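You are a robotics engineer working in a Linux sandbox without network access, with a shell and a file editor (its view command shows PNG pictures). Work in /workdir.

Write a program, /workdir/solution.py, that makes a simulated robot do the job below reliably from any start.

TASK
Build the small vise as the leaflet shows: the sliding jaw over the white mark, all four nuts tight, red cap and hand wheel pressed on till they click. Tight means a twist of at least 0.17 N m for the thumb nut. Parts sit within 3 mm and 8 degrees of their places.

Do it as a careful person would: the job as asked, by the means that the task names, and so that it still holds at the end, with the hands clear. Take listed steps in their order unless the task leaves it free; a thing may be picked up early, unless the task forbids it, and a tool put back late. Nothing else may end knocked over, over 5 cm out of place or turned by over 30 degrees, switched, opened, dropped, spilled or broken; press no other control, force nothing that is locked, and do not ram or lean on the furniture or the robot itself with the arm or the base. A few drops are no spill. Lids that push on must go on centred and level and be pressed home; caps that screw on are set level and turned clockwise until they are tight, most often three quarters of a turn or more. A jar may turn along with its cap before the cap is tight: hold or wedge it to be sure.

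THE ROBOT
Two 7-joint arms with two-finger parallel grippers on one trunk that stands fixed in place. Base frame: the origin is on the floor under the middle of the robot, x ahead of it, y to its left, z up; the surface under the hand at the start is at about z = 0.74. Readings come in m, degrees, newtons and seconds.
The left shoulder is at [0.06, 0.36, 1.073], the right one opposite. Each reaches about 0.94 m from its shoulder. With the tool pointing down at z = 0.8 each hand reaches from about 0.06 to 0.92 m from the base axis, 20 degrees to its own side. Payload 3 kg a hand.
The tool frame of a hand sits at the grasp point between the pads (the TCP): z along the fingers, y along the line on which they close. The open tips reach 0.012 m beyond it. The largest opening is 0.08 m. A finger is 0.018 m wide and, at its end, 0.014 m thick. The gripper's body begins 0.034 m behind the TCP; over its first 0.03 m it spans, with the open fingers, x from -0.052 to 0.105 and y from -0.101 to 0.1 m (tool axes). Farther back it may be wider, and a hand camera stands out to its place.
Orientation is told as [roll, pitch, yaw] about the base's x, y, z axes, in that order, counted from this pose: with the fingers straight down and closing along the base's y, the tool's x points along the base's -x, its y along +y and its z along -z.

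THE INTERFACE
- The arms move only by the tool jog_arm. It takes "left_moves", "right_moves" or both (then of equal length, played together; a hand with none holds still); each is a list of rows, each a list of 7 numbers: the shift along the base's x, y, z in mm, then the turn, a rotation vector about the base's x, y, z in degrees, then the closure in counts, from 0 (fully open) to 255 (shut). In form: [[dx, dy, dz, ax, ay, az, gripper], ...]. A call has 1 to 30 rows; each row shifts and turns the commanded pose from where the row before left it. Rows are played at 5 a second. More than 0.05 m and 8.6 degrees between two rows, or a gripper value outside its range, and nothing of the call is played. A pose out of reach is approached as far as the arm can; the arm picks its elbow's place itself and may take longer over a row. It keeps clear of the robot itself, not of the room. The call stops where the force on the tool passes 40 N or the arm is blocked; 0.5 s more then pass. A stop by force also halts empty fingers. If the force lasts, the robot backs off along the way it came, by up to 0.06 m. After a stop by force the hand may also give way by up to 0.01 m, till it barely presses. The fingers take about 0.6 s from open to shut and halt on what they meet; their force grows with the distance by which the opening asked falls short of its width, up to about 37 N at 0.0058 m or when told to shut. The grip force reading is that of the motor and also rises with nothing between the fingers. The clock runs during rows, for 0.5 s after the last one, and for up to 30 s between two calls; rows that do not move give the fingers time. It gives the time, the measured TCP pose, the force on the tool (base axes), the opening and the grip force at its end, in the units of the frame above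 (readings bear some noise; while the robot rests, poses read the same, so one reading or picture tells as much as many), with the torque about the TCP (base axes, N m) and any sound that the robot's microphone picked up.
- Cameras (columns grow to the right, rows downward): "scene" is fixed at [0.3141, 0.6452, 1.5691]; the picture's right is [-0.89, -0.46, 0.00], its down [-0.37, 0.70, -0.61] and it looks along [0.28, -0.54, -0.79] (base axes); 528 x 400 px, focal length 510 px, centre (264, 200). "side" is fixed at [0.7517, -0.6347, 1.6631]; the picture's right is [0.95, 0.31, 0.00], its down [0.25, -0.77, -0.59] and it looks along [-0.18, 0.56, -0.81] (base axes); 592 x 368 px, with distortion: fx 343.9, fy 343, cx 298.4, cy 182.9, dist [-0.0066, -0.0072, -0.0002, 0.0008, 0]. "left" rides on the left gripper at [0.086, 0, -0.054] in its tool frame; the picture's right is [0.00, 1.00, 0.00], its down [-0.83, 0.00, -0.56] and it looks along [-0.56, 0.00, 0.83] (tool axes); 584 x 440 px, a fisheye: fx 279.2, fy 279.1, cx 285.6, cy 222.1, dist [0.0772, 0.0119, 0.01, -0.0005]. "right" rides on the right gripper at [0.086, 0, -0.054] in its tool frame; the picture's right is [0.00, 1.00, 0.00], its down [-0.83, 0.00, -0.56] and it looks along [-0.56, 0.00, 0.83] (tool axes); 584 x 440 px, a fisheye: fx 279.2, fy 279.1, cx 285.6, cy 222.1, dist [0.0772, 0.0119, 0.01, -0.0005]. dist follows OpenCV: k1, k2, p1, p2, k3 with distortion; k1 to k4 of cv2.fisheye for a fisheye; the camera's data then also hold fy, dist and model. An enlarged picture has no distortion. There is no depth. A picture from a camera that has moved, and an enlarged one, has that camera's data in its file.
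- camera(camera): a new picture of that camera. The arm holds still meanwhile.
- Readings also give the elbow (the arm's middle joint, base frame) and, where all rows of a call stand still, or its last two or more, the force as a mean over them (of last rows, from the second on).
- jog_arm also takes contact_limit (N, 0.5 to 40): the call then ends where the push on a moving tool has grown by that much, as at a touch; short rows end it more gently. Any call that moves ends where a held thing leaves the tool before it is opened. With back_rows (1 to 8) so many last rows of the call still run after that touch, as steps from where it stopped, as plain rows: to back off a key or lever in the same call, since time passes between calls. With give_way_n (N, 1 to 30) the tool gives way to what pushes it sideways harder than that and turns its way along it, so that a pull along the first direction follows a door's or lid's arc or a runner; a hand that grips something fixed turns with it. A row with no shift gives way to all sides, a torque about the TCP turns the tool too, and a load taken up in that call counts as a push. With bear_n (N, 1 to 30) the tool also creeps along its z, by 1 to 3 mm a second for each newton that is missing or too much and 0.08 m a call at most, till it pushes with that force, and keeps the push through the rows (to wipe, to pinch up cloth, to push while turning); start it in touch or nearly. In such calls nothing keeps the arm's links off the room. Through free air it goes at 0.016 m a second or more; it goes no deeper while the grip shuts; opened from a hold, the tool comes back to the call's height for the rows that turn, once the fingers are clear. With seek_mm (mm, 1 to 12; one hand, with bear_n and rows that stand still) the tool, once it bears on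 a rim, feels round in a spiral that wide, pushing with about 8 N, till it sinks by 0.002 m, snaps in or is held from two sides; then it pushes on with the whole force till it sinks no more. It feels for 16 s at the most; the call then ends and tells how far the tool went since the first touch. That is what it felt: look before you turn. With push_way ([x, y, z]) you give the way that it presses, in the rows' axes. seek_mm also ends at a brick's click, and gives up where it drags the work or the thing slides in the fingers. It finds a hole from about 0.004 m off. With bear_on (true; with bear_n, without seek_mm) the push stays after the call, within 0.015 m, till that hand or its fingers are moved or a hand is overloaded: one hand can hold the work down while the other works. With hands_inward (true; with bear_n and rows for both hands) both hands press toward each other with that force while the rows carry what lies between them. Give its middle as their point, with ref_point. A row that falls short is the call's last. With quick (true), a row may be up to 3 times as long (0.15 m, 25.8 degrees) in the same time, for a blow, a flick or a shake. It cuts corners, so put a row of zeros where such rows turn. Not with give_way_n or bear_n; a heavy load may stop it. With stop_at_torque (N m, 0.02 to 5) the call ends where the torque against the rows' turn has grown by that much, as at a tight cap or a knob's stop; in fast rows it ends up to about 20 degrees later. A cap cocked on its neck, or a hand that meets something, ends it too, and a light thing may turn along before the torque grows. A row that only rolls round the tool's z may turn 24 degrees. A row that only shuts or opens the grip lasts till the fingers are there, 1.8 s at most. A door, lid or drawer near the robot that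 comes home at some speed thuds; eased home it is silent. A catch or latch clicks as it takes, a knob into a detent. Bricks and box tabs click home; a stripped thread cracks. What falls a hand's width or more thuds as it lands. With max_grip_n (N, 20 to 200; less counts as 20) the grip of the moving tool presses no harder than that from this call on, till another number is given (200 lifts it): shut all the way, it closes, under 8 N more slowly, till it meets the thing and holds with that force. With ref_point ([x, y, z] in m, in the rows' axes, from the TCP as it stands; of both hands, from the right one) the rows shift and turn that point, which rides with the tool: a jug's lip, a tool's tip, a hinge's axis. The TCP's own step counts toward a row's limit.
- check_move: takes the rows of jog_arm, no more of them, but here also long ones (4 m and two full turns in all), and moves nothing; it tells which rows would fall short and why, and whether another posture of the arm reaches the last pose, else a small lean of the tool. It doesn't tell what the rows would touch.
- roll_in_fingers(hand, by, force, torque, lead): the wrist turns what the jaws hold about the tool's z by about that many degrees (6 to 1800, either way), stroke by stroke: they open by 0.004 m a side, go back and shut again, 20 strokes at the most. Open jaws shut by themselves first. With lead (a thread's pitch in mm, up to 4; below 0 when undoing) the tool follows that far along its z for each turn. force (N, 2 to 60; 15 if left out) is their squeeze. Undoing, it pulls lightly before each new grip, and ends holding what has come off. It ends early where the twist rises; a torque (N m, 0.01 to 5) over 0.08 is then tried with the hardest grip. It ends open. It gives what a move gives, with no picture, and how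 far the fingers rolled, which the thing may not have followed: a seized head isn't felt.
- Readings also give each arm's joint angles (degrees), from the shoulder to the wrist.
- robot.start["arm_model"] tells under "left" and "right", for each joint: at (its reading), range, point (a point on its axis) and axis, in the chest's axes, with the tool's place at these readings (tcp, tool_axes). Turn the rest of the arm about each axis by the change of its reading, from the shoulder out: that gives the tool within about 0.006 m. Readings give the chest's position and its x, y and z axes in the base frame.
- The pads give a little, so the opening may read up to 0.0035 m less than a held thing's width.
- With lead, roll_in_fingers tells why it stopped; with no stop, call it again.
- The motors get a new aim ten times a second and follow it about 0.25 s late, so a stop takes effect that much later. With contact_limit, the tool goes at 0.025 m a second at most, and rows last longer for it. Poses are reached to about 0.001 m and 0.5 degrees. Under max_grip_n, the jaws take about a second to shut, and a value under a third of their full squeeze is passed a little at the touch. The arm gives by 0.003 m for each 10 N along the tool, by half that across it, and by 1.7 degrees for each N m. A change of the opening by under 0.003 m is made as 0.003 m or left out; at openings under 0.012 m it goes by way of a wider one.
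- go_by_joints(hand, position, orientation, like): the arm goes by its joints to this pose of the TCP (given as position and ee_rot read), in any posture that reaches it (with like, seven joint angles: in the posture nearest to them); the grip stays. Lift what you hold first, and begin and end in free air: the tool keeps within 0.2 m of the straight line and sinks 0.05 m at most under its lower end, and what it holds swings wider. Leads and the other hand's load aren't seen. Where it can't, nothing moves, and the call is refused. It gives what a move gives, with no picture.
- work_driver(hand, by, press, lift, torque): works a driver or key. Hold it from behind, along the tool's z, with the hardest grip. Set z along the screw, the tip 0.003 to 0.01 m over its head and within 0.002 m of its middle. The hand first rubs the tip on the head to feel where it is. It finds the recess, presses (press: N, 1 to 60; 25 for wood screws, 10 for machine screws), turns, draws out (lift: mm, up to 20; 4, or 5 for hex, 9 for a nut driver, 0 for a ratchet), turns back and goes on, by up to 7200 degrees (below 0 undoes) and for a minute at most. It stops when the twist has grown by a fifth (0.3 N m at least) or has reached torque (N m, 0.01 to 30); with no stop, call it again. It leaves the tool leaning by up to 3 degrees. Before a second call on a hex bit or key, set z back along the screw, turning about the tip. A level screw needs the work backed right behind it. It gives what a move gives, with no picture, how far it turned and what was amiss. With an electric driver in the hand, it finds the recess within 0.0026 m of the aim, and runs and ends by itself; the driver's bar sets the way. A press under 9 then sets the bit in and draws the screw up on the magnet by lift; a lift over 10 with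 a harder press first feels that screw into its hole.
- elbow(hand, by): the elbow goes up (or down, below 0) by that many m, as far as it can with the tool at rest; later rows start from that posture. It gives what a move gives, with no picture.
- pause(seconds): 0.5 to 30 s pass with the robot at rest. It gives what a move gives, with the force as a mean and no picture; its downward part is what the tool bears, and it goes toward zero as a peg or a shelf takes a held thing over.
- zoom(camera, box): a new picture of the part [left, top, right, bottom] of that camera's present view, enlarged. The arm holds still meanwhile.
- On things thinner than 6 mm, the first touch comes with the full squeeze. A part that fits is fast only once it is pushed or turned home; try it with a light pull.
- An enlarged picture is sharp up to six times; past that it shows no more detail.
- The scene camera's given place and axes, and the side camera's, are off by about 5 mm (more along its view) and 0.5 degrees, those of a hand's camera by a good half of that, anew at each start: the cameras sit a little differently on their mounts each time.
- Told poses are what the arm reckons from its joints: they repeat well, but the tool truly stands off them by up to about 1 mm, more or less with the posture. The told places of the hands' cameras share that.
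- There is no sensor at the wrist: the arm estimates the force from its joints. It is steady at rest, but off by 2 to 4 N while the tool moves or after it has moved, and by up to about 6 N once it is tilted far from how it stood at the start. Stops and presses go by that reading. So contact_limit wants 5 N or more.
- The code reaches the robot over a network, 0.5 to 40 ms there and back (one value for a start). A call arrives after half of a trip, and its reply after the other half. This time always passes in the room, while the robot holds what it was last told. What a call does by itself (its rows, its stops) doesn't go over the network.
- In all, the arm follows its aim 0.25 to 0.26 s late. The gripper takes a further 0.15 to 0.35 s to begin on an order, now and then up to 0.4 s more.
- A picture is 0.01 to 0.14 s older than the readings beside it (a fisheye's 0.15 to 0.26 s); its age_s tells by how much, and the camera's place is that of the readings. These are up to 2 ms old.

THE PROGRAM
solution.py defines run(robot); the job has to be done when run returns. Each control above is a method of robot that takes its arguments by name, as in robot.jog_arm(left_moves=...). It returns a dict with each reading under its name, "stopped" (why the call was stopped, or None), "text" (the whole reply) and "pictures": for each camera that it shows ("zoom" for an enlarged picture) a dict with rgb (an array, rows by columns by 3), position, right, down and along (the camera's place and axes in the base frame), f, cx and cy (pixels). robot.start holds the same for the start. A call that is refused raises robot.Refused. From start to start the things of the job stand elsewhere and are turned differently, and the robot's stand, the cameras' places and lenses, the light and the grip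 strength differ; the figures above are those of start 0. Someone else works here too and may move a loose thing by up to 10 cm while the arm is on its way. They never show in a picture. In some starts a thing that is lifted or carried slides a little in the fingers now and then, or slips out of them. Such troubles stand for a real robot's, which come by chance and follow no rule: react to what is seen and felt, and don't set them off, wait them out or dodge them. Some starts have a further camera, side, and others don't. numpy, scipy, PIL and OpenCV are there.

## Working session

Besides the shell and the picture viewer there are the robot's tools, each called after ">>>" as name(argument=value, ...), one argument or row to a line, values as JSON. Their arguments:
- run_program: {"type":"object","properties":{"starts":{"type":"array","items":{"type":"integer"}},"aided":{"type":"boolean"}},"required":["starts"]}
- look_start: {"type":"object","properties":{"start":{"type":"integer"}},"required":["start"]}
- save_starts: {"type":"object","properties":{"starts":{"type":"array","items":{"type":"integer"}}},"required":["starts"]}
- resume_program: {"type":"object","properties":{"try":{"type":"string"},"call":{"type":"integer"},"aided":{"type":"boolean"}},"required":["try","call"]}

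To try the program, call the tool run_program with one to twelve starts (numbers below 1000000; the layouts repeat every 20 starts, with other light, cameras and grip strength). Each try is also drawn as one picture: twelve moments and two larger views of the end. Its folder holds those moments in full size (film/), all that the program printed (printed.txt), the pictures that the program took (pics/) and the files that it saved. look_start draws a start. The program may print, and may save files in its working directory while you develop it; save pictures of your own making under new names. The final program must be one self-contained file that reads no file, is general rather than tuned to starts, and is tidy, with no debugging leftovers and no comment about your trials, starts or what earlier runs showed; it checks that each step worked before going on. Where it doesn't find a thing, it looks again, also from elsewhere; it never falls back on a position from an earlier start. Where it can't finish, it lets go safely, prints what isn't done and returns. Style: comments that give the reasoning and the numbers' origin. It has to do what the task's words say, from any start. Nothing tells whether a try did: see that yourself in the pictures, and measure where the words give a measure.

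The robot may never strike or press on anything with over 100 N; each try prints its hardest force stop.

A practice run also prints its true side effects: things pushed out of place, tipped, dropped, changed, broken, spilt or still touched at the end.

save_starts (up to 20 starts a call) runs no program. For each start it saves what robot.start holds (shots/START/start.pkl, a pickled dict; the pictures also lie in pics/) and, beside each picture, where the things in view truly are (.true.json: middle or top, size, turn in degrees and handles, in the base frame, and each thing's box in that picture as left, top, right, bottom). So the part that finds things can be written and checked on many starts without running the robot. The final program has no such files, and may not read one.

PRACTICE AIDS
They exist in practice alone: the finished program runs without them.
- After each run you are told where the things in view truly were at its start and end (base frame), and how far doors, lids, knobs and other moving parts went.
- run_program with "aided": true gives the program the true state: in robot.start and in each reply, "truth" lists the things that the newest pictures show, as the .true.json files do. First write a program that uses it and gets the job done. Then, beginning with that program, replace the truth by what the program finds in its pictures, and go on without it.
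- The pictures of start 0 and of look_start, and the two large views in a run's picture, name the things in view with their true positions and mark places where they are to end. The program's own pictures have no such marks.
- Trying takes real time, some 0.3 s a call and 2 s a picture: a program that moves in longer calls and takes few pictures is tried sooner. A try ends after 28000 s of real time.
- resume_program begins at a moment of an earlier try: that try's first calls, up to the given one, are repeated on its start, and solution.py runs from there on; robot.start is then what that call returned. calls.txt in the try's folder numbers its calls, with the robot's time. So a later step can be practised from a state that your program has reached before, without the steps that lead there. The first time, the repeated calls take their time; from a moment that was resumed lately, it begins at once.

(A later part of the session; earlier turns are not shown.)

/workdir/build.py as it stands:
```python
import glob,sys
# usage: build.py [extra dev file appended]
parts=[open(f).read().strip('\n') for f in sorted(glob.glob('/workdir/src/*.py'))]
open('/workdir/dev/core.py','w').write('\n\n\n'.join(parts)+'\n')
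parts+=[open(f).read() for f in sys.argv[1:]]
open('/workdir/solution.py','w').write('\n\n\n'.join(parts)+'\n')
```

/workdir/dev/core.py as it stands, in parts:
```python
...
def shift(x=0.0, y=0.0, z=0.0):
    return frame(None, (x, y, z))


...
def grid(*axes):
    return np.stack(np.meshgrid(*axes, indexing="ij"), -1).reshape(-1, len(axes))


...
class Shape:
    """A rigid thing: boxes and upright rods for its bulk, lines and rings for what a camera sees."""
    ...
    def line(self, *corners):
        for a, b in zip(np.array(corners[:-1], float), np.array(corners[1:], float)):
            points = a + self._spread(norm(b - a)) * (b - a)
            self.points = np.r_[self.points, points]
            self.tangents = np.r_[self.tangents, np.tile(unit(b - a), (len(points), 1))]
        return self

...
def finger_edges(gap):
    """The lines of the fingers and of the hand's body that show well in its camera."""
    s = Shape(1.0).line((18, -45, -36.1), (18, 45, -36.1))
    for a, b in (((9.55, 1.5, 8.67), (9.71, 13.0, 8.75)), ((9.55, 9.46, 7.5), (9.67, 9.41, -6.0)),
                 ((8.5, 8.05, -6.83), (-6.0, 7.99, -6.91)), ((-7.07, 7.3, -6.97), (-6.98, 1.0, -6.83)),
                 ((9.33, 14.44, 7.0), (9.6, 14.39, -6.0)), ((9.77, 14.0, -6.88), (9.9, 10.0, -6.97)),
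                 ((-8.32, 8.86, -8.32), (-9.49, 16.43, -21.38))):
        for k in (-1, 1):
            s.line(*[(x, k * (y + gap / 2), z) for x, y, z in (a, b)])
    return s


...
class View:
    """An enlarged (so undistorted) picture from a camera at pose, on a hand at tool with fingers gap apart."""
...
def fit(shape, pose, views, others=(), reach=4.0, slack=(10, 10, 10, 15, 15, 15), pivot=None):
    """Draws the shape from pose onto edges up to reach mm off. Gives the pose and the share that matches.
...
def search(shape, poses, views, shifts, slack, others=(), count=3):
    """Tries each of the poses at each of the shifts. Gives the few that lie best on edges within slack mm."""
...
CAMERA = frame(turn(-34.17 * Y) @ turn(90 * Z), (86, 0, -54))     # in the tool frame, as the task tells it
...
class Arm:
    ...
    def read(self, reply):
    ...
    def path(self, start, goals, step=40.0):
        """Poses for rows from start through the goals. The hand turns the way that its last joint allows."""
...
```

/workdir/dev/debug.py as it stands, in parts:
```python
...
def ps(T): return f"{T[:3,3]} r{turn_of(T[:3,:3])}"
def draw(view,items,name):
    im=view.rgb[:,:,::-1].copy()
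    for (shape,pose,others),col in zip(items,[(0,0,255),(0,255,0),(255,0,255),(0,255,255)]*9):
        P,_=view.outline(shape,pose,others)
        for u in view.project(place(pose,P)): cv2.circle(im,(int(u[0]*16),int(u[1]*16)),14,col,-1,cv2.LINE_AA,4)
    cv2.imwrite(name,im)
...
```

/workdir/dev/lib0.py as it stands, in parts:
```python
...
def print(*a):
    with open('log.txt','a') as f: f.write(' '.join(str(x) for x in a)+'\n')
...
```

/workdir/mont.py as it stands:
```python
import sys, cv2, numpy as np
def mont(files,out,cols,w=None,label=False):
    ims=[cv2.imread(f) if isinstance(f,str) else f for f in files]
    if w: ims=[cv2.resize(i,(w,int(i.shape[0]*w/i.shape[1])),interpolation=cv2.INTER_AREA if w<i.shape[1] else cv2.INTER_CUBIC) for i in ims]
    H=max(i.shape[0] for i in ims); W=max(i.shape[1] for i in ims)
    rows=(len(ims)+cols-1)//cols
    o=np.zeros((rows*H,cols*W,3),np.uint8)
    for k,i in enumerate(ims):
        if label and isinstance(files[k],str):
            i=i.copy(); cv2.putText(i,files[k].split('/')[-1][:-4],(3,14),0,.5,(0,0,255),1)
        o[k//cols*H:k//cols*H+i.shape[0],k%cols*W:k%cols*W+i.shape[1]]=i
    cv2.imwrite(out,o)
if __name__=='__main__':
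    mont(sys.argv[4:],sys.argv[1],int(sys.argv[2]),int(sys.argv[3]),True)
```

>>> run_program(
  starts=[10,11,12,13,14,15,16,17,18,19],
  aided=true,
)

```text
start 10: the program ran to its end; ended at 33 s after 58 calls; force stops 0; side effects: none; picture: runs/017_start10/film.png
truly, at the start (base frame, m): blue vise bed middle [0.535, 0.03, 0.779], turned -14.0 degrees; vise spindle middle [0.58, 0.315, 0.77], turned 180.0 degrees; bronze saddle middle [0.633, 0.394, 0.773], turned -84.0 degrees; fixed jaw middle [0.393, 0.422, 0.771], turned 6.0 degrees; sliding jaw middle [0.426, 0.3, 0.771], turned 120.0 degrees; spindle keep middle [0.335, 0.219, 0.747], turned 8.0 degrees; copper jaw face middle [0.514, 0.34, 0.768], turned -103.0 degrees; copper jaw face middle [0.523, 0.288, 0.768], turned 65.0 degrees; thumb nut middle [0.573, -0.274, 0.763], turned 174.0 degrees; thumb nut middle [0.648, -0.274, 0.747], turned 156.0 degrees; thumb nut middle [0.506, -0.224, 0.763], turned 178.0 degrees; thumb nut middle [0.605, -0.186, 0.749], turned 104.0 degrees; retaining cap middle [0.395, -0.232, 0.763], turned -159.0 degrees; hand wheel middle [0.568, -0.321, 0.774], turned -80.0 degrees; jaw board middle [0.48, 0.315, 0.754], turned -90.0 degrees; yellow polishing cloth middle [0.53, 0.537, 0.759], its own corners [[0.665, 0.52, 0.741], [0.541, 0.496, 0.741], [0.42, 0.611, 0.741], [0.503, 0.481, 0.742]], 21% lying open
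truly, at the end (base frame, m): blue vise bed middle [0.535, 0.03, 0.779], turned -14.0 degrees; vise spindle middle [0.58, 0.315, 0.77], turned 180.0 degrees; bronze saddle middle [0.633, 0.394, 0.773], turned -84.0 degrees; fixed jaw middle [0.393, 0.422, 0.771], turned 6.0 degrees; sliding jaw middle [0.426, 0.3, 0.771], turned 120.0 degrees; spindle keep middle [0.335, 0.219, 0.747], turned 8.0 degrees; copper jaw face middle [0.514, 0.34, 0.768], turned -103.0 degrees; copper jaw face middle [0.523, 0.288, 0.768], turned 65.0 degrees; thumb nut middle [0.573, -0.274, 0.763], turned 174.0 degrees; thumb nut middle [0.648, -0.274, 0.747], turned 156.0 degrees; thumb nut middle [0.506, -0.224, 0.763], turned 178.0 degrees; thumb nut middle [0.605, -0.186, 0.749], turned 104.0 degrees; retaining cap middle [0.395, -0.232, 0.763], turned -159.0 degrees; hand wheel middle [0.568, -0.321, 0.774], turned -80.0 degrees; blue work t-shirt middle [0.523, -0.503, 0.793], its own corners (two of the hem, then the upper outer ends) [[0.441, -0.486, 0.742], [0.465, -0.484, 0.741], [0.446, -0.54, 0.763], [0.438, -0.515, 0.741]], the middle of its top edge [0.551, -0.512, 0.841], 10% lying open; yellow polishing cloth middle [0.53, 0.537, 0.759], its own corners [[0.665, 0.52, 0.741], [0.541, 0.496, 0.741], [0.42, 0.611, 0.741], [0.503, 0.481, 0.742]], 21% lying open

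start 11: the program ran to its end; ended at 30 s after 58 calls; force stops 0; side effects: none; picture: runs/017_start11/film.png
truly, at the start (base frame, m): blue vise bed middle [0.505, 0.042, 0.779], turned -25.0 degrees; vise spindle middle [0.534, 0.309, 0.77], turned -180.0 degrees; bronze saddle middle [0.633, 0.287, 0.773], turned -26.0 degrees; fixed jaw middle [0.349, 0.415, 0.771], turned 6.0 degrees; sliding jaw middle [0.364, 0.301, 0.771], turned -90.0 degrees; spindle keep middle [0.363, 0.201, 0.763], turned 162.0 degrees; copper jaw face middle [0.387, 0.348, 0.768], turned -96.0 degrees; copper jaw face middle [0.414, 0.409, 0.768], turned 62.0 degrees; thumb nut middle [0.508, -0.197, 0.763], turned 32.0 degrees; thumb nut middle [0.441, -0.237, 0.763], turned 168.0 degrees; thumb nut middle [0.375, -0.29, 0.763], turned 109.0 degrees; thumb nut middle [0.484, -0.291, 0.763], turned 11.0 degrees; retaining cap middle [0.313, -0.216, 0.747], turned 14.0 degrees; hand wheel middle [0.579, -0.303, 0.774], turned -90.0 degrees; fittings board middle [0.511, -0.244, 0.748], turned -104.0 degrees; jaw board middle [0.434, 0.308, 0.754], turned -90.0 degrees
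truly, at the end (base frame, m): blue vise bed middle [0.505, 0.042, 0.779], turned -25.0 degrees; vise spindle middle [0.534, 0.309, 0.77], turned -180.0 degrees; bronze saddle middle [0.633, 0.287, 0.773], turned -26.0 degrees; fixed jaw middle [0.349, 0.415, 0.771], turned 6.0 degrees; sliding jaw middle [0.364, 0.301, 0.771], turned -90.0 degrees; spindle keep middle [0.363, 0.201, 0.763], turned 162.0 degrees; copper jaw face middle [0.387, 0.348, 0.768], turned -96.0 degrees; copper jaw face middle [0.414, 0.409, 0.768], turned 62.0 degrees; thumb nut middle [0.508, -0.197, 0.763], turned 32.0 degrees; thumb nut middle [0.441, -0.237, 0.763], turned 168.0 degrees; thumb nut middle [0.375, -0.29, 0.763], turned 109.0 degrees; thumb nut middle [0.484, -0.291, 0.763], turned 11.0 degrees; retaining cap middle [0.313, -0.216, 0.747], turned 14.0 degrees; hand wheel middle [0.579, -0.303, 0.774], turned -90.0 degrees; blue work t-shirt middle [0.523, -0.503, 0.793], its own corners (two of the hem, then the upper outer ends) [[0.442, -0.486, 0.742], [0.465, -0.484, 0.741], [0.446, -0.54, 0.763], [0.439, -0.515, 0.741]], the middle of its top edge [0.551, -0.512, 0.841], 10% lying open; yellow polishing cloth middle [0.529, 0.537, 0.759], its own corners [[0.665, 0.52, 0.741], [0.541, 0.496, 0.741], [0.42, 0.611, 0.741], [0.503, 0.481, 0.742]], 21% lying open

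start 12: the program ran to its end; ended at 32 s after 58 calls; force stops 0; side effects: none; picture: runs/017_start12/film.png
truly, at the start (base frame, m): blue vise bed middle [0.51, -0.081, 0.779], turned -143.0 degrees; vise spindle middle [0.618, 0.213, 0.77], turned 178.0 degrees; bronze saddle middle [0.571, 0.148, 0.789], turned 29.0 degrees; fixed jaw middle [0.411, 0.313, 0.771], turned -38.0 degrees; sliding jaw middle [0.677, 0.234, 0.755], turned 167.0 degrees; spindle keep middle [0.446, 0.132, 0.763], turned -91.0 degrees; copper jaw face middle [0.52, 0.294, 0.768], turned 179.0 degrees; copper jaw face middle [0.419, 0.233, 0.768], turned -125.0 degrees; thumb nut middle [0.55, -0.274, 0.763], turned -116.0 degrees; thumb nut middle [0.502, -0.377, 0.763], turned -58.0 degrees; thumb nut middle [0.67, -0.296, 0.75], turned 66.0 degrees; thumb nut middle [0.4, -0.364, 0.75], turned 108.0 degrees; retaining cap middle [0.419, -0.427, 0.747], turned -115.0 degrees; hand wheel middle [0.615, -0.37, 0.774], turned -72.0 degrees; fittings board middle [0.535, -0.329, 0.748], turned -90.0 degrees; vise leaflet middle [0.902, -0.013, 0.873], turned -96.0 degrees
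truly, at the end (base frame, m): blue vise bed middle [0.51, -0.081, 0.779], turned -143.0 degrees; vise spindle middle [0.618, 0.213, 0.77], turned 178.0 degrees; bronze saddle middle [0.571, 0.148, 0.789], turned 29.0 degrees; fixed jaw middle [0.411, 0.313, 0.771], turned -38.0 degrees; sliding jaw middle [0.677, 0.234, 0.755], turned 167.0 degrees; spindle keep middle [0.446, 0.132, 0.763], turned -91.0 degrees; copper jaw face middle [0.52, 0.294, 0.768], turned 179.0 degrees; copper jaw face middle [0.419, 0.233, 0.768], turned -125.0 degrees; thumb nut middle [0.55, -0.274, 0.763], turned -116.0 degrees; thumb nut middle [0.502, -0.377, 0.763], turned -58.0 degrees; thumb nut middle [0.67, -0.296, 0.75], turned 66.0 degrees; thumb nut middle [0.4, -0.364, 0.75], turned 108.0 degrees; retaining cap middle [0.419, -0.427, 0.747], turned -115.0 degrees; hand wheel middle [0.615, -0.37, 0.774], turned -72.0 degrees; blue work t-shirt middle [0.573, -0.603, 0.793], its own corners (two of the hem, then the upper outer ends) [[0.492, -0.586, 0.742], [0.515, -0.584, 0.741], [0.496, -0.64, 0.763], [0.489, -0.615, 0.741]], the middle of its top edge [0.601, -0.612, 0.841], 10% lying open; yellow polishing cloth middle [0.58, 0.437, 0.759], its own corners [[0.715, 0.42, 0.741], [0.591, 0.396, 0.741], [0.47, 0.511, 0.741], [0.553, 0.381, 0.742]], 21% lying open

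start 13: the program ran to its end; ended at 32 s after 58 calls; force stops 0; side effects: none; picture: runs/017_start13/film.png
truly, at the start (base frame, m): blue vise bed middle [0.645, -0.02, 0.779], turned -162.0 degrees; vise spindle middle [0.658, 0.256, 0.77], turned -175.0 degrees; bronze saddle middle [0.614, 0.227, 0.789], turned -66.0 degrees; fixed jaw middle [0.466, 0.313, 0.771], turned 51.0 degrees; sliding jaw middle [0.49, 0.232, 0.771], turned -84.0 degrees; spindle keep middle [0.539, 0.152, 0.763], turned 112.0 degrees; copper jaw face middle [0.686, 0.352, 0.752], turned 3.0 degrees; copper jaw face middle [0.572, 0.357, 0.768], turned 75.0 degrees; thumb nut middle [0.532, -0.304, 0.763], turned 44.0 degrees; thumb nut middle [0.493, -0.194, 0.75], turned -46.0 degrees; thumb nut middle [0.438, -0.337, 0.75], turned 70.0 degrees; thumb nut middle [0.681, -0.281, 0.763], turned 47.0 degrees; retaining cap middle [0.539, -0.214, 0.763], turned 132.0 degrees; hand wheel middle [0.653, -0.341, 0.774], turned -77.0 degrees; fittings board middle [0.576, -0.295, 0.748], turned -94.0 degrees; jaw board middle [0.559, 0.246, 0.754], turned -84.0 degrees
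truly, at the end (base frame, m): blue vise bed middle [0.645, -0.02, 0.779], turned -162.0 degrees; vise spindle middle [0.658, 0.256, 0.77], turned -175.0 degrees; bronze saddle middle [0.614, 0.227, 0.789], turned -66.0 degrees; fixed jaw middle [0.466, 0.313, 0.771], turned 51.0 degrees; sliding jaw middle [0.49, 0.232, 0.771], turned -84.0 degrees; spindle keep middle [0.539, 0.152, 0.763], turned 112.0 degrees; copper jaw face middle [0.686, 0.352, 0.752], turned 3.0 degrees; copper jaw face middle [0.572, 0.357, 0.768], turned 75.0 degrees; thumb nut middle [0.532, -0.304, 0.763], turned 44.0 degrees; thumb nut middle [0.493, -0.194, 0.75], turned -46.0 degrees; thumb nut middle [0.438, -0.337, 0.75], turned 70.0 degrees; thumb nut middle [0.681, -0.281, 0.763], turned 47.0 degrees; retaining cap middle [0.539, -0.214, 0.763], turned 132.0 degrees; hand wheel middle [0.653, -0.341, 0.774], turned -77.0 degrees; blue work t-shirt middle [0.623, -0.553, 0.793], its own corners (two of the hem, then the upper outer ends) [[0.542, -0.535, 0.742], [0.565, -0.534, 0.741], [0.546, -0.59, 0.763], [0.539, -0.565, 0.741]], the middle of its top edge [0.651, -0.562, 0.841], 10% lying open; yellow polishing cloth middle [0.63, 0.487, 0.759], its own corners [[0.765, 0.47, 0.741], [0.641, 0.446, 0.741], [0.52, 0.561, 0.741], [0.603, 0.431, 0.742]], 21% lying open

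start 14: the program ran to its end; ended at 31 s after 58 calls; force stops 0; side effects: none; picture: runs/017_start14/film.png
truly, at the start (base frame, m): blue vise bed middle [0.716, -0.013, 0.779], turned 9.0 degrees; vise spindle middle [0.769, 0.262, 0.77], turned 177.0 degrees; bronze saddle middle [0.648, 0.193, 0.789], turned 138.0 degrees; fixed jaw middle [0.555, 0.37, 0.771], turned -77.0 degrees; sliding jaw middle [0.594, 0.271, 0.771], turned 81.0 degrees; spindle keep middle [0.568, 0.181, 0.763], turned 91.0 degrees; copper jaw face middle [0.688, 0.379, 0.768], turned -57.0 degrees; copper jaw face middle [0.827, 0.22, 0.752], turned -167.0 degrees; thumb nut middle [0.588, -0.312, 0.763], turned 10.0 degrees; thumb nut middle [0.572, -0.369, 0.763], turned -113.0 degrees; thumb nut middle [0.684, -0.304, 0.763], turned -136.0 degrees; thumb nut middle [0.677, -0.37, 0.763], turned -65.0 degrees; retaining cap middle [0.616, -0.259, 0.763], turned -151.0 degrees; hand wheel middle [0.755, -0.316, 0.774], turned -64.0 degrees; fittings board middle [0.668, -0.296, 0.748], turned -76.0 degrees; jaw board middle [0.669, 0.266, 0.754], turned -92.0 degrees
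truly, at the end (base frame, m): blue vise bed middle [0.716, -0.013, 0.779], turned 9.0 degrees; vise spindle middle [0.769, 0.262, 0.77], turned 177.0 degrees; bronze saddle middle [0.648, 0.193, 0.789], turned 138.0 degrees; fixed jaw middle [0.555, 0.37, 0.771], turned -77.0 degrees; sliding jaw middle [0.594, 0.271, 0.771], turned 81.0 degrees; spindle keep middle [0.568, 0.181, 0.763], turned 91.0 degrees; copper jaw face middle [0.688, 0.379, 0.768], turned -57.0 degrees; copper jaw face middle [0.827, 0.22, 0.752], turned -167.0 degrees; thumb nut middle [0.588, -0.312, 0.763], turned 10.0 degrees; thumb nut middle [0.572, -0.369, 0.763], turned -113.0 degrees; thumb nut middle [0.684, -0.304, 0.763], turned -136.0 degrees; thumb nut middle [0.677, -0.37, 0.763], turned -65.0 degrees; retaining cap middle [0.616, -0.259, 0.763], turned -151.0 degrees; hand wheel middle [0.755, -0.316, 0.774], turned -64.0 degrees; blue work t-shirt middle [0.723, -0.553, 0.793], its own corners (two of the hem, then the upper outer ends) [[0.642, -0.535, 0.742], [0.665, -0.534, 0.741], [0.646, -0.59, 0.763], [0.639, -0.565, 0.741]], the middle of its top edge [0.751, -0.562, 0.841], 10% lying open

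start 15: the program ran to its end; ended at 32 s after 58 calls; force stops 0; side effects: none; picture: runs/017_start15/film.png
truly, at the start (base frame, m): blue vise bed middle [0.643, 0.001, 0.779], turned 7.0 degrees; vise spindle middle [0.681, 0.298, 0.77], turned 177.0 degrees; bronze saddle middle [0.585, 0.205, 0.789], turned 139.0 degrees; fixed jaw middle [0.552, 0.378, 0.771], turned 167.0 degrees; sliding jaw middle [0.511, 0.295, 0.771], turned -91.0 degrees; spindle keep middle [0.482, 0.204, 0.763], turned 85.0 degrees; copper jaw face middle [0.621, 0.271, 0.768], turned 71.0 degrees; copper jaw face middle [0.731, 0.256, 0.752], turned 125.0 degrees; thumb nut middle [0.629, -0.356, 0.747], turned -79.0 degrees; thumb nut middle [0.695, -0.327, 0.747], turned 77.0 degrees; thumb nut middle [0.677, -0.148, 0.763], turned -48.0 degrees; thumb nut middle [0.611, -0.134, 0.752], turned -175.0 degrees; retaining cap middle [0.455, -0.246, 0.763], turned 165.0 degrees; hand wheel middle [0.659, -0.271, 0.774], turned -73.0 degrees; jaw board middle [0.581, 0.3, 0.754], turned -91.0 degrees; fittings board middle [0.576, -0.236, 0.748], turned -86.0 degrees
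truly, at the end (base frame, m): blue vise bed middle [0.643, 0.001, 0.779], turned 7.0 degrees; vise spindle middle [0.681, 0.298, 0.77], turned 177.0 degrees; bronze saddle middle [0.585, 0.205, 0.789], turned 139.0 degrees; fixed jaw middle [0.552, 0.378, 0.771], turned 167.0 degrees; sliding jaw middle [0.511, 0.295, 0.771], turned -91.0 degrees; spindle keep middle [0.482, 0.204, 0.763], turned 85.0 degrees; copper jaw face middle [0.621, 0.271, 0.768], turned 71.0 degrees; copper jaw face middle [0.731, 0.256, 0.752], turned 125.0 degrees; thumb nut middle [0.629, -0.356, 0.747], turned -79.0 degrees; thumb nut middle [0.695, -0.327, 0.747], turned 77.0 degrees; thumb nut middle [0.677, -0.148, 0.763], turned -48.0 degrees; thumb nut middle [0.611, -0.134, 0.752], turned -175.0 degrees; retaining cap middle [0.455, -0.246, 0.763], turned 165.0 degrees; hand wheel middle [0.659, -0.271, 0.774], turned -73.0 degrees; blue work t-shirt middle [0.623, -0.503, 0.793], its own corners (two of the hem, then the upper outer ends) [[0.541, -0.486, 0.742], [0.565, -0.484, 0.741], [0.546, -0.54, 0.763], [0.538, -0.515, 0.741]], the middle of its top edge [0.651, -0.512, 0.841], 10% lying open; yellow polishing cloth middle [0.63, 0.537, 0.759], its own corners [[0.765, 0.52, 0.741], [0.641, 0.496, 0.741], [0.52, 0.611, 0.741], [0.603, 0.481, 0.742]], 21% lying open

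start 16: the program ran to its end; ended at 28 s after 58 calls; force stops 0; side effects: none; picture: runs/017_start16/film.png
truly, at the start (base frame, m): blue vise bed middle [0.645, -0.138, 0.779], turned 126.0 degrees; vise spindle middle [0.727, 0.167, 0.77], turned -179.0 degrees; bronze saddle middle [0.787, 0.097, 0.773], turned 65.0 degrees; fixed jaw middle [0.519, 0.256, 0.771], turned 37.0 degrees; sliding jaw middle [0.557, 0.157, 0.771], turned -89.0 degrees; spindle keep middle [0.559, 0.079, 0.763], turned -89.0 degrees; copper jaw face middle [0.652, 0.265, 0.768], turned -26.0 degrees; copper jaw face middle [0.66, 0.149, 0.768], turned -128.0 degrees; thumb nut middle [0.517, -0.442, 0.752], turned -96.0 degrees; thumb nut middle [0.672, -0.35, 0.763], turned 81.0 degrees; thumb nut middle [0.597, -0.281, 0.747], turned -113.0 degrees; thumb nut middle [0.774, -0.477, 0.752], turned 3.0 degrees; retaining cap middle [0.677, -0.423, 0.763], turned 79.0 degrees; hand wheel middle [0.736, -0.419, 0.774], turned -76.0 degrees; jaw board middle [0.627, 0.165, 0.754], turned -89.0 degrees; fittings board middle [0.656, -0.379, 0.748], turned -89.0 degrees
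truly, at the end (base frame, m): blue vise bed middle [0.645, -0.138, 0.779], turned 126.0 degrees; vise spindle middle [0.727, 0.167, 0.77], turned -179.0 degrees; bronze saddle middle [0.787, 0.097, 0.773], turned 65.0 degrees; fixed jaw middle [0.519, 0.256, 0.771], turned 37.0 degrees; sliding jaw middle [0.557, 0.157, 0.771], turned -89.0 degrees; spindle keep middle [0.559, 0.079, 0.763], turned -89.0 degrees; copper jaw face middle [0.652, 0.265, 0.768], turned -26.0 degrees; copper jaw face middle [0.66, 0.149, 0.768], turned -128.0 degrees; thumb nut middle [0.517, -0.442, 0.752], turned -96.0 degrees; thumb nut middle [0.672, -0.35, 0.763], turned 81.0 degrees; thumb nut middle [0.597, -0.281, 0.747], turned -113.0 degrees; thumb nut middle [0.774, -0.477, 0.752], turned 3.0 degrees; retaining cap middle [0.677, -0.423, 0.763], turned 79.0 degrees; hand wheel middle [0.736, -0.419, 0.774], turned -76.0 degrees; blue work t-shirt middle [0.673, -0.653, 0.793], its own corners (two of the hem, then the upper outer ends) [[0.592, -0.635, 0.742], [0.615, -0.634, 0.741], [0.596, -0.69, 0.763], [0.589, -0.665, 0.741]], the middle of its top edge [0.701, -0.662, 0.841], 10% lying open; fittings board middle [0.656, -0.379, 0.748], turned -89.0 degrees

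start 17: the program ran to its end; ended at 35 s after 58 calls; force stops 0; side effects: none; picture: runs/017_start17/film.png
truly, at the start (base frame, m): blue vise bed middle [0.493, 0.01, 0.779], turned -45.0 degrees; vise spindle middle [0.543, 0.265, 0.77], turned 179.0 degrees; bronze saddle middle [0.403, 0.155, 0.789], turned -49.0 degrees; fixed jaw middle [0.32, 0.341, 0.771], turned 44.0 degrees; sliding jaw middle [0.373, 0.259, 0.771], turned -90.0 degrees; spindle keep middle [0.32, 0.18, 0.763], turned 119.0 degrees; copper jaw face middle [0.451, 0.332, 0.768], turned -170.0 degrees; copper jaw face middle [0.455, 0.25, 0.768], turned 16.0 degrees; thumb nut middle [0.365, -0.264, 0.763], turned -152.0 degrees; thumb nut middle [0.307, -0.238, 0.75], turned -152.0 degrees; thumb nut middle [0.449, -0.252, 0.763], turned 177.0 degrees; thumb nut middle [0.554, -0.221, 0.763], turned 50.0 degrees; retaining cap middle [0.339, -0.428, 0.751], turned 21.0 degrees; hand wheel middle [0.515, -0.333, 0.774], turned -83.0 degrees; jaw board middle [0.443, 0.266, 0.754], turned -90.0 degrees; vise leaflet middle [0.752, 0.102, 0.873], turned -89.0 degrees
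truly, at the end (base frame, m): blue vise bed middle [0.493, 0.01, 0.779], turned -45.0 degrees; vise spindle middle [0.543, 0.265, 0.77], turned 179.0 degrees; bronze saddle middle [0.403, 0.155, 0.789], turned -49.0 degrees; fixed jaw middle [0.32, 0.341, 0.771], turned 44.0 degrees; sliding jaw middle [0.373, 0.259, 0.771], turned -90.0 degrees; spindle keep middle [0.32, 0.18, 0.763], turned 119.0 degrees; copper jaw face middle [0.451, 0.332, 0.768], turned -170.0 degrees; copper jaw face middle [0.455, 0.25, 0.768], turned 16.0 degrees; thumb nut middle [0.365, -0.264, 0.763], turned -152.0 degrees; thumb nut middle [0.307, -0.238, 0.75], turned -152.0 degrees; thumb nut middle [0.449, -0.252, 0.763], turned 177.0 degrees; thumb nut middle [0.554, -0.221, 0.763], turned 50.0 degrees; retaining cap middle [0.339, -0.428, 0.751], turned 21.0 degrees; hand wheel middle [0.515, -0.333, 0.774], turned -83.0 degrees; blue work t-shirt middle [0.473, -0.553, 0.793], its own corners (two of the hem, then the upper outer ends) [[0.392, -0.536, 0.742], [0.415, -0.534, 0.741], [0.396, -0.59, 0.763], [0.389, -0.565, 0.741]], the middle of its top edge [0.501, -0.562, 0.841], 10% lying open; yellow polishing cloth middle [0.48, 0.487, 0.759], its own corners [[0.615, 0.47, 0.741], [0.491, 0.446, 0.741], [0.37, 0.561, 0.741], [0.453, 0.431, 0.742]], 21% lying open

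start 18: the program ran to its end; ended at 33 s after 58 calls; force stops 0; side effects: none; picture: runs/017_start18/film.png
truly, at the start (base frame, m): blue vise bed middle [0.565, -0.017, 0.779], turned -130.0 degrees; vise spindle middle [0.643, 0.267, 0.77], turned -178.0 degrees; bronze saddle middle [0.567, 0.206, 0.789], turned 73.0 degrees; fixed jaw middle [0.47, 0.373, 0.771], turned 140.0 degrees; sliding jaw middle [0.485, 0.26, 0.771], turned 6.0 degrees; spindle keep middle [0.476, 0.176, 0.763], turned -88.0 degrees; copper jaw face middle [0.567, 0.375, 0.768], turned -91.0 degrees; copper jaw face middle [0.574, 0.317, 0.768], turned 133.0 degrees; thumb nut middle [0.716, -0.227, 0.75], turned 40.0 degrees; thumb nut middle [0.528, -0.338, 0.763], turned 88.0 degrees; thumb nut middle [0.556, -0.182, 0.747], turned -55.0 degrees; thumb nut middle [0.443, -0.341, 0.75], turned 108.0 degrees; retaining cap middle [0.631, -0.184, 0.751], turned 13.0 degrees; hand wheel middle [0.66, -0.321, 0.774], turned -74.0 degrees; jaw board middle [0.543, 0.264, 0.754], turned -88.0 degrees; fittings board middle [0.58, -0.28, 0.748], turned -90.0 degrees
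truly, at the end (base frame, m): blue vise bed middle [0.565, -0.017, 0.779], turned -130.0 degrees; vise spindle middle [0.643, 0.267, 0.77], turned -178.0 degrees; bronze saddle middle [0.567, 0.206, 0.789], turned 73.0 degrees; fixed jaw middle [0.47, 0.373, 0.771], turned 140.0 degrees; sliding jaw middle [0.485, 0.26, 0.771], turned 6.0 degrees; spindle keep middle [0.476, 0.176, 0.763], turned -88.0 degrees; copper jaw face middle [0.567, 0.375, 0.768], turned -91.0 degrees; copper jaw face middle [0.574, 0.317, 0.768], turned 133.0 degrees; thumb nut middle [0.716, -0.227, 0.75], turned 40.0 degrees; thumb nut middle [0.528, -0.338, 0.763], turned 88.0 degrees; thumb nut middle [0.556, -0.182, 0.747], turned -55.0 degrees; thumb nut middle [0.443, -0.341, 0.75], turned 108.0 degrees; retaining cap middle [0.631, -0.184, 0.751], turned 13.0 degrees; hand wheel middle [0.66, -0.321, 0.774], turned -74.0 degrees; blue work t-shirt middle [0.623, -0.553, 0.793], its own corners (two of the hem, then the upper outer ends) [[0.542, -0.535, 0.742], [0.565, -0.534, 0.741], [0.546, -0.59, 0.763], [0.539, -0.565, 0.741]], the middle of its top edge [0.651, -0.562, 0.841], 10% lying open; yellow polishing cloth middle [0.63, 0.487, 0.759], its own corners [[0.765, 0.47, 0.741], [0.641, 0.446, 0.741], [0.52, 0.561, 0.741], [0.603, 0.431, 0.742]], 21% lying open

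start 19: the program ran to its end; ended at 34 s after 58 calls; force stops 0; side effects: none; picture: runs/017_start19/film.png
truly, at the start (base frame, m): blue vise bed middle [0.623, -0.028, 0.779], turned -49.0 degrees; vise spindle middle [0.675, 0.215, 0.77], turned 166.0 degrees; bronze saddle middle [0.608, 0.189, 0.789], turned -106.0 degrees; fixed jaw middle [0.5, 0.345, 0.771], turned 175.0 degrees; sliding jaw middle [0.508, 0.247, 0.771], turned -103.0 degrees; spindle keep middle [0.45, 0.182, 0.763], turned 43.0 degrees; copper jaw face middle [0.622, 0.338, 0.768], turned -75.0 degrees; copper jaw face middle [0.604, 0.241, 0.768], turned 77.0 degrees; thumb nut middle [0.554, -0.378, 0.747], turned 99.0 degrees; thumb nut middle [0.676, -0.191, 0.75], turned 164.0 degrees; thumb nut middle [0.581, -0.243, 0.763], turned -42.0 degrees; thumb nut middle [0.462, -0.355, 0.763], turned 10.0 degrees; retaining cap middle [0.482, -0.204, 0.763], turned 109.0 degrees; hand wheel middle [0.652, -0.327, 0.774], turned -80.0 degrees; jaw board middle [0.578, 0.238, 0.754], turned -103.0 degrees; yellow polishing cloth middle [0.63, 0.487, 0.759], its own corners [[0.765, 0.47, 0.741], [0.641, 0.446, 0.741], [0.52, 0.561, 0.741], [0.603, 0.431, 0.742]], 21% lying open
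truly, at the end (base frame, m): blue vise bed middle [0.623, -0.028, 0.779], turned -49.0 degrees; vise spindle middle [0.675, 0.215, 0.77], turned 166.0 degrees; bronze saddle middle [0.608, 0.189, 0.789], turned -106.0 degrees; fixed jaw middle [0.5, 0.345, 0.771], turned 175.0 degrees; sliding jaw middle [0.508, 0.247, 0.771], turned -103.0 degrees; spindle keep middle [0.45, 0.182, 0.763], turned 43.0 degrees; copper jaw face middle [0.622, 0.338, 0.768], turned -75.0 degrees; copper jaw face middle [0.604, 0.241, 0.768], turned 77.0 degrees; thumb nut middle [0.554, -0.378, 0.747], turned 99.0 degrees; thumb nut middle [0.676, -0.191, 0.75], turned 164.0 degrees; thumb nut middle [0.581, -0.243, 0.763], turned -42.0 degrees; thumb nut middle [0.462, -0.355, 0.763], turned 10.0 degrees; retaining cap middle [0.482, -0.204, 0.763], turned 109.0 degrees; hand wheel middle [0.652, -0.327, 0.774], turned -80.0 degrees; blue work t-shirt middle [0.623, -0.553, 0.793], its own corners (two of the hem, then the upper outer ends) [[0.542, -0.535, 0.742], [0.565, -0.534, 0.741], [0.546, -0.59, 0.763], [0.539, -0.565, 0.741]], the middle of its top edge [0.651, -0.562, 0.841], 10% lying open; yellow polishing cloth middle [0.63, 0.487, 0.759], its own corners [[0.765, 0.47, 0.741], [0.641, 0.446, 0.741], [0.52, 0.561, 0.741], [0.603, 0.431, 0.742]], 21% lying open
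```

```bash
cd /workdir
for s in 10 11 12 13 14 15 16 17 18 19; do grep -h "cal\|#" runs/017_start$s/log.txt; done | cut -c1-8 | tr '\n' ' '
cat > dev/data.py <<'E'
import pickle,sys
sys.path.insert(0,'/workdir/dev')
def folder(s): return f'/workdir/runs/{16 if s<10 else 17:03d}_start{s}'
def load(s): return pickle.load(open(folder(s)+'/survey.pkl','rb'))
E
cat > dev/c1.py <<'E'
from data import *
from core import *
exec(open('/workdir/dev/debug.py').read())
ims=[]
for s,k in ((4,0),(7,1),(0,0),(9,1)):
    d=load(s); c=d['cal'][k]
    v=View(dict(rgb=c['rgb'],f=c['f'],cx=c['centre'][0]+.5,cy=c['centre'][1]+.5),c['camera'],None,c['gap'],None)
    draw(v,[(finger_edges(c['gap']),np.eye(4),())],f'/workdir/pics/c{len(ims)}.png'); ims.append(1); print(c['gap'],c['f'],c['centre'])
E
cd dev; python c1.py; cd ..; python mont.py pics/m.png 4 480 pics/c[0-3].png
```

```text
cal 0.84 cal 0.88 cal 0.85 cal 0.91 cal 0.81 cal 0.89 cal 0.84 cal 0.88 cal 0.87 cal 0.90 cal 0.85 cal 0.89 cal 0.84 cal 0.84 cal 0.77 cal 0.92 cal 0.82 cal 0.86 cal 0.88 cal 0.86 80.10000000000001 379.0 [292.6 105.6]
80.0 379.0 [292.6 105.6]
80.0 379.0 [292.6 105.6]
80.10000000000001 379.0 [292.6 105.6]
```

View /workdir/pics/m.png

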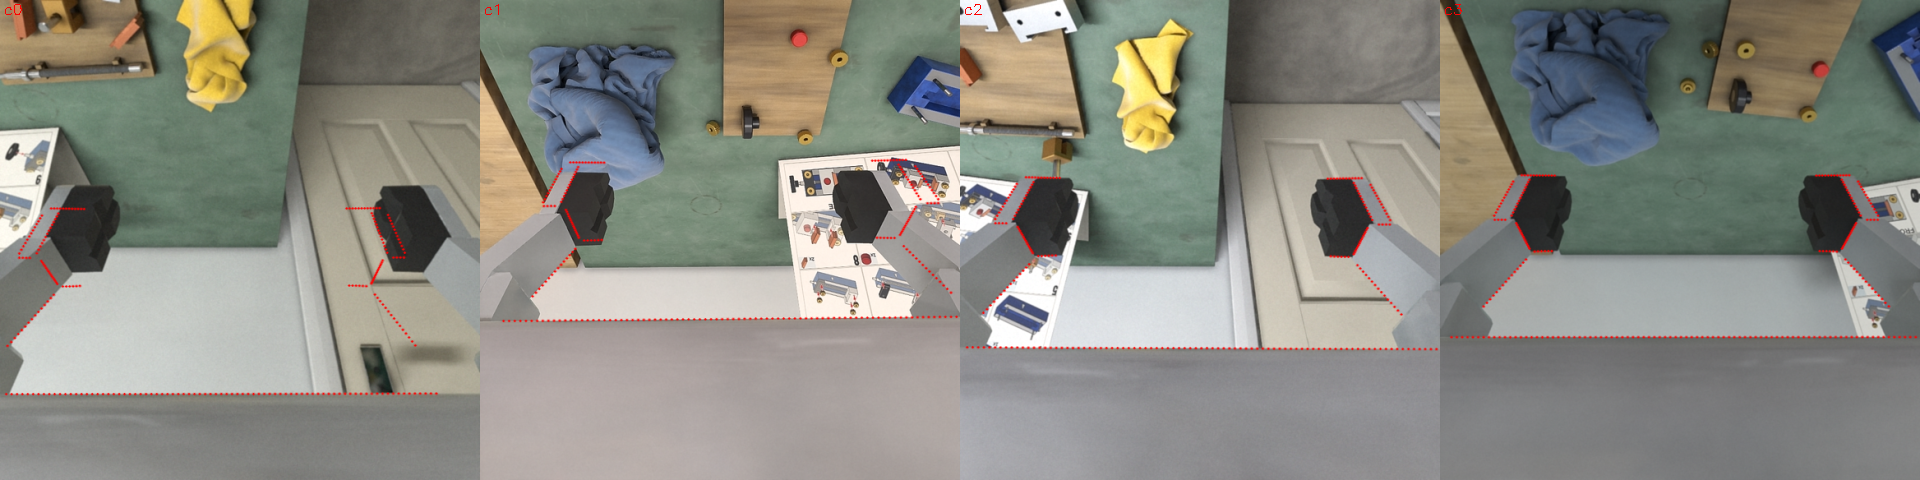

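```bash
cd /workdir; python - <<'E'
import re
p='src/20_shapes.py'; s=open(p).read()
s=s.replace("s = Shape(1.0).line((18, -45, -36.1), (18, 45, -36.1))\n","s = Shape(3.0).line((18, -45, -36.1), (18, 45, -36.1))\n    s.step = 1.0\n")
open(p,'w').write(s)
E
python build.py dev/debug.py dev/e6.py
cat > dev/c1.py <<'E'
from data import *
from core import *
import time
exec(open('/workdir/dev/debug.py').read())
for s in range(20):
  d=load(s)
  for k in (0,1):
    c=d['cal'][k]; t0=time.time()
    view=View(dict(rgb=c['rgb'],f=c['f'],cx=c['centre'][0]+.5,cy=c['centre'][1]+.5),CAMERA,None,c['gap'],None)
    lines=finger_edges(c['gap'])
    poses=[shift(*at) for at in grid(*[np.arange(-9,10,3.)]*3)]
    fits = [fit(lines, pose, [view], reach=2, slack=(4, 4, 4, 0.5, 0.5, 0.5), pivot=view.pose) for pose in search(lines, poses, [view], grid(*[(-1,0,1)]*3), 1.2, count=5)]
    pose, share = max(fits, key=lambda found: found[1])
    print(s,k,round(share,2),[round(f[1],2) for f in fits],ps(inv(CAMERA)@inv(pose)@CAMERA),'|',ps(inv(CAMERA)@c['camera']),round(time.time()-t0,1),c['rgb'][-90:-20,100:480].reshape(-1,3).mean(0).round())
E
cd dev; python c1.py; cd ..; python - <<'E'
import sys; sys.path.insert(0,'dev')
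from data import *
import numpy as np,cv2
d=load(7); rows=[]
for i in range(6):
    v=d['views'][6*i:6*i+6]
    rows.append(np.vstack([np.hstack([cv2.resize(x['rgb'],(210,210),interpolation=cv2.INTER_AREA) for x in v[j::2]]) for j in (0,1)]))
cv2.imwrite('pics/m.png',np.vstack([np.hstack(rows[:3]),np.hstack(rows[3:])])[:,:,::-1]); print([(round(x['f']),x['cx'],x['cy']) for x in v])
E
```

```text
0 0 0.78 [0.78, 0.78, 0.78, 0.78, 0.78] [ 2.46 -0.61 -2.69] r[-0.08 -0.14 -0.11] | [ 2.45 -0.61 -2.69] r[-0.08 -0.13 -0.11] 0.1 [145. 145. 148.]
0 1 0.86 [0.86, 0.86, 0.86, 0.86, 0.86] [-0.19 -0.42 -5.2 ] r[-0.17 -0.03  0.18] | [-0.36 -0.43 -5.18] r[-0.18  0.04  0.14] 0.1 [158. 165. 173.]
1 0 0.83 [0.83, 0.83, 0.83, 0.83, 0.83] [ 2.42 -2.2  -0.12] r[ 0.25 -0.1   0.18] | [ 2.35 -2.19 -0.13] r[ 0.26 -0.07  0.16] 0.1 [133. 132. 130.]
1 1 0.9 [0.9, 0.9, 0.9, 0.9, 0.9] [ 2.77 -3.49 -0.99] r[ 0.1  -0.04  0.11] | [ 2.72 -3.5  -0.99] r[ 0.09 -0.02  0.1 ] 0.1 [133. 130. 132.]
2 0 0.86 [0.86, 0.86, 0.86, 0.85, 0.86] [ 3.25 -0.7  -0.9 ] r[ 0.09  0.08 -0.05] | [ 3.28 -0.71 -0.9 ] r[ 0.09  0.07 -0.05] 0.1 [126. 122. 121.]
2 1 0.88 [0.88, 0.88, 0.88, 0.88, 0.88] [-1.49 -0.21 -1.32] r[ 0.29 -0.   -0.23] | [-1.33 -0.21 -1.33] r[ 0.29 -0.07 -0.18] 0.1 [137. 133. 132.]
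3 0 0.87 [0.87, 0.87, 0.37, 0.86, 0.39] [ 0.09  2.26 -1.24] r[-0.33 -0.03 -0.04] | [ 0.07  2.24 -1.22] r[-0.35 -0.02 -0.04] 0.1 [115. 114. 120.]
3 1 0.85 [0.85, 0.85, 0.85, 0.85, 0.85] [ 0.17  0.17 -6.26] r[-0.15  0.21  0.26] | [ 0.29  0.19 -6.24] r[-0.13  0.16  0.29] 0.1 [144. 149. 157.]
4 0 0.85 [0.85, 0.85, 0.85, 0.85, 0.85] [-1.88  0.29  6.11] r[0.17 0.02 0.01] | [  8.25 -10.81  -4.97] r[ 0.03 -0.01  0.09] 0.1 [127. 128. 125.]
4 1 0.87 [0.86, 0.87, 0.86, 0.86, 0.87] [-3.9   0.4   0.68] r[0.02 0.19 0.05] | [-3.76  0.38  0.67] r[0.02 0.14 0.08] 0.1 [142. 139. 134.]
5 0 0.89 [0.89, 0.89, 0.89, 0.89, 0.89] [-1.16  2.41 -5.29] r[-0.16  0.05  0.08] | [-1.07  2.44 -5.28] r[-0.15  0.02  0.1 ] 0.1 [139. 144. 147.]
5 1 0.83 [0.83, 0.83, 0.83, 0.83, 0.83] [ 0.99  1.72 -0.76] r[-0.01 -0.09  0.14] | [ 1.07  1.7  -0.76] r[-0.03 -0.13  0.15] 0.1 [144. 148. 151.]
6 0 0.8 [0.8, 0.8, 0.8, 0.8, 0.8] [ 0.8  -1.93 -2.28] r[ 0.13 -0.09 -0.18] | [ 0.76 -1.91 -2.3 ] r[ 0.15 -0.07 -0.18] 0.1 [123. 122. 121.]
6 1 0.83 [0.83, 0.83, 0.83, 0.83, 0.33] [-0.32 -2.03 -7.37] r[-0.22  0.04  0.15] | [-0.47 -2.04 -7.38] r[-0.22  0.1   0.11] 0.1 [160. 166. 172.]
7 0 0.81 [0.81, 0.81, 0.81, 0.81, 0.81] [ 0.11 -0.76 -1.25] r[-0.12  0.2   0.11] | [ 0.1  -0.77 -1.24] r[-0.13  0.2   0.11] 0.1 [132. 131. 131.]
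7 1 0.87 [0.87, 0.86, 0.86, 0.86, 0.87] [-1.36 -0.2  -9.27] r[-0.04  0.3   0.31] | [-5.63  4.85 -2.75] r[0.09 0.18 0.39] 0.1 [175. 166. 163.]
8 0 0.85 [0.84, 0.85, 0.84, 0.84, 0.85] [ 0.48 -0.05 -1.21] r[-0.14 -0.16 -0.32] | [ 0.57 -0.06 -1.21] r[-0.15 -0.2  -0.3 ] 0.1 [129. 124. 121.]
8 1 0.89 [0.89, 0.89, 0.89, 0.89, 0.89] [-3.55  1.    2.25] r[ 0.13  0.12 -0.  ] | [-3.53  0.98  2.24] r[ 0.13  0.12 -0.  ] 0.1 [126. 122. 123.]
9 0 0.85 [0.84, 0.84, 0.85, 0.85, 0.84] [ 1.45  0.72 -0.56] r[-0.33 -0.05 -0.04] | [ 1.42  0.72 -0.55] r[-0.33 -0.04 -0.05] 0.1 [122. 125. 130.]
9 1 0.86 [0.86, 0.86, 0.86, 0.86, 0.86] [-1.58 -1.02 -5.11] r[-0.38  0.04 -0.  ] | [-1.57 -1.02 -5.09] r[-0.37  0.03 -0.01] 0.1 [123. 124. 125.]
10 0 0.82 [0.82, 0.82, 0.82, 0.82, 0.82] [ 0.59  1.64 -0.32] r[ 0.23 -0.08 -0.21] | [ 0.38  1.64 -0.34] r[ 0.24  0.01 -0.25] 0.1 [102. 107. 115.]
10 1 0.88 [0.88, 0.88, 0.88, 0.88, 0.88] [-1.48 -0.69 -1.62] r[-0.19 -0.22 -0.12] | [-1.46 -0.71 -1.63] r[-0.2  -0.23 -0.12] 0.1 [138. 142. 151.]
11 0 0.84 [0.84, 0.37, 0.84, 0.84, 0.84] [ 1.79 -0.54 -1.69] r[-0.05 -0.05  0.08] | [ 1.89 -0.53 -1.68] r[-0.05 -0.1   0.1 ] 0.1 [103. 104.  97.]
11 1 0.92 [0.92, 0.92, 0.92, 0.92, 0.92] [-1.08  0.75 -2.15] r[-0.05  0.02 -0.03] | [-1.17  0.76 -2.14] r[-0.05  0.06 -0.05] 0.1 [157. 154. 142.]
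12 0 0.78 [0.78, 0.78, 0.77, 0.78, 0.77] [-1.11 -3.19 -0.82] r[ 0.06 -0.03  0.27] | [-1.11 -3.2  -0.83] r[ 0.06 -0.04  0.27] 0.1 [115. 112. 110.]
12 1 0.88 [0.88, 0.88, 0.88, 0.87, 0.88] [-0.5   1.25  2.71] r[ 0.22 -0.04 -0.19] | [-0.6   1.26  2.71] r[ 0.23  0.   -0.22] 0.1 [135. 140. 140.]
13 0 0.83 [0.83, 0.83, 0.83, 0.83, 0.83] [1.55 0.33 1.28] r[-0.01 -0.07  0.24] | [1.58 0.34 1.26] r[ 0.01 -0.08  0.24] 0.1 [181. 175. 160.]
13 1 0.88 [0.88, 0.88, 0.88, 0.88, 0.31] [-2.12 -0.66 -0.32] r[ 0.25 -0.07  0.18] | [-2.05 -0.66 -0.32] r[ 0.25 -0.1   0.19] 0.1 [158. 152. 143.]
14 0 0.84 [0.84, 0.84, 0.84, 0.43, 0.31] [-0.69  0.8  -1.51] r[-0.31 -0.04 -0.15] | [-0.67  0.79 -1.5 ] r[-0.32 -0.04 -0.14] 0.1 [120. 119. 115.]
14 1 0.89 [0.89, 0.89, 0.89, 0.89, 0.89] [0.26 0.08 0.95] r[ 0.22  0.13 -0.2 ] | [0.23 0.07 0.94] r[ 0.22  0.15 -0.2 ] 0.1 [155. 152. 147.]
15 0 0.84 [0.83, 0.83, 0.84, 0.35, 0.83] [ 1.12  1.51 -0.92] r[-0.07 -0.13 -0.04] | [ 1.09  1.5  -0.93] r[-0.07 -0.12 -0.04] 0.1 [157. 150. 148.]
15 1 0.88 [0.88, 0.88, 0.88, 0.88, 0.88] [ 0.41  0.58 -1.65] r[-0.11 -0.13  0.12] | [ 0.53  0.56 -1.65] r[-0.12 -0.18  0.15] 0.1 [157. 148. 146.]
16 0 0.82 [0.82, 0.82, 0.82, 0.82, 0.37] [ 2.13  0.16 -3.72] r[0.08 0.12 0.25] | [ 1.99  0.14 -3.73] r[0.08 0.19 0.23] 0.1 [128. 130. 131.]
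16 1 0.83 [0.82, 0.83, 0.83, 0.82, 0.83] [ 1.84 -0.76 -1.48] r[ 0.09 -0.14 -0.16] | [ 1.77 -0.76 -1.48] r[ 0.09 -0.12 -0.18] 0.1 [159. 158. 159.]
17 0 0.75 [0.75, 0.75, 0.74, 0.75, 0.74] [-0.48 -2.68  2.9 ] r[-0.1  -0.12 -0.09] | [-0.56 -2.66  2.9 ] r[-0.09 -0.08 -0.11] 0.1 [118. 114. 108.]
17 1 0.92 [0.92, 0.92, 0.92, 0.92, 0.92] [-0.98 -1.93 -1.92] r[ 0.07 -0.09 -0.08] | [-0.96 -1.93 -1.92] r[ 0.07 -0.1  -0.08] 0.1 [135. 134. 128.]
18 0 0.81 [0.81, 0.81, 0.81, 0.81, 0.81] [2.63 3.14 5.53] r[ 0.15 -0.03  0.1 ] | [2.72 3.14 5.53] r[ 0.14 -0.07  0.12] 0.1 [124. 127. 129.]
18 1 0.84 [0.84, 0.84, 0.83, 0.84, 0.84] [-1.73  0.   -4.68] r[-0.14  0.02  0.26] | [-1.73  0.02 -4.66] r[-0.13  0.02  0.26] 0.1 [218. 222. 226.]
19 0 0.87 [0.87, 0.37, 0.87, 0.87, 0.87] [ 2.58 -1.56 -5.13] r[-0.2   0.14  0.24] | [ 2.54 -1.56 -5.13] r[-0.2   0.15  0.24] 0.1 [123. 124. 125.]
19 1 0.84 [0.84, 0.84, 0.84, 0.84, 0.84] [-0.77  1.17 -2.28] r[-0.5  -0.06  0.07] | [-0.84  1.14 -2.26] r[-0.52 -0.03  0.05] 0.1 [147. 151. 153.]
[(528, 716.4, 652.7), (634, 742.4, 204.9), (705, 270.7, 690.9), (841, 269.8, 197.3), (500, -150.0, 642.4), (605, -181.0, 206.5)]
```

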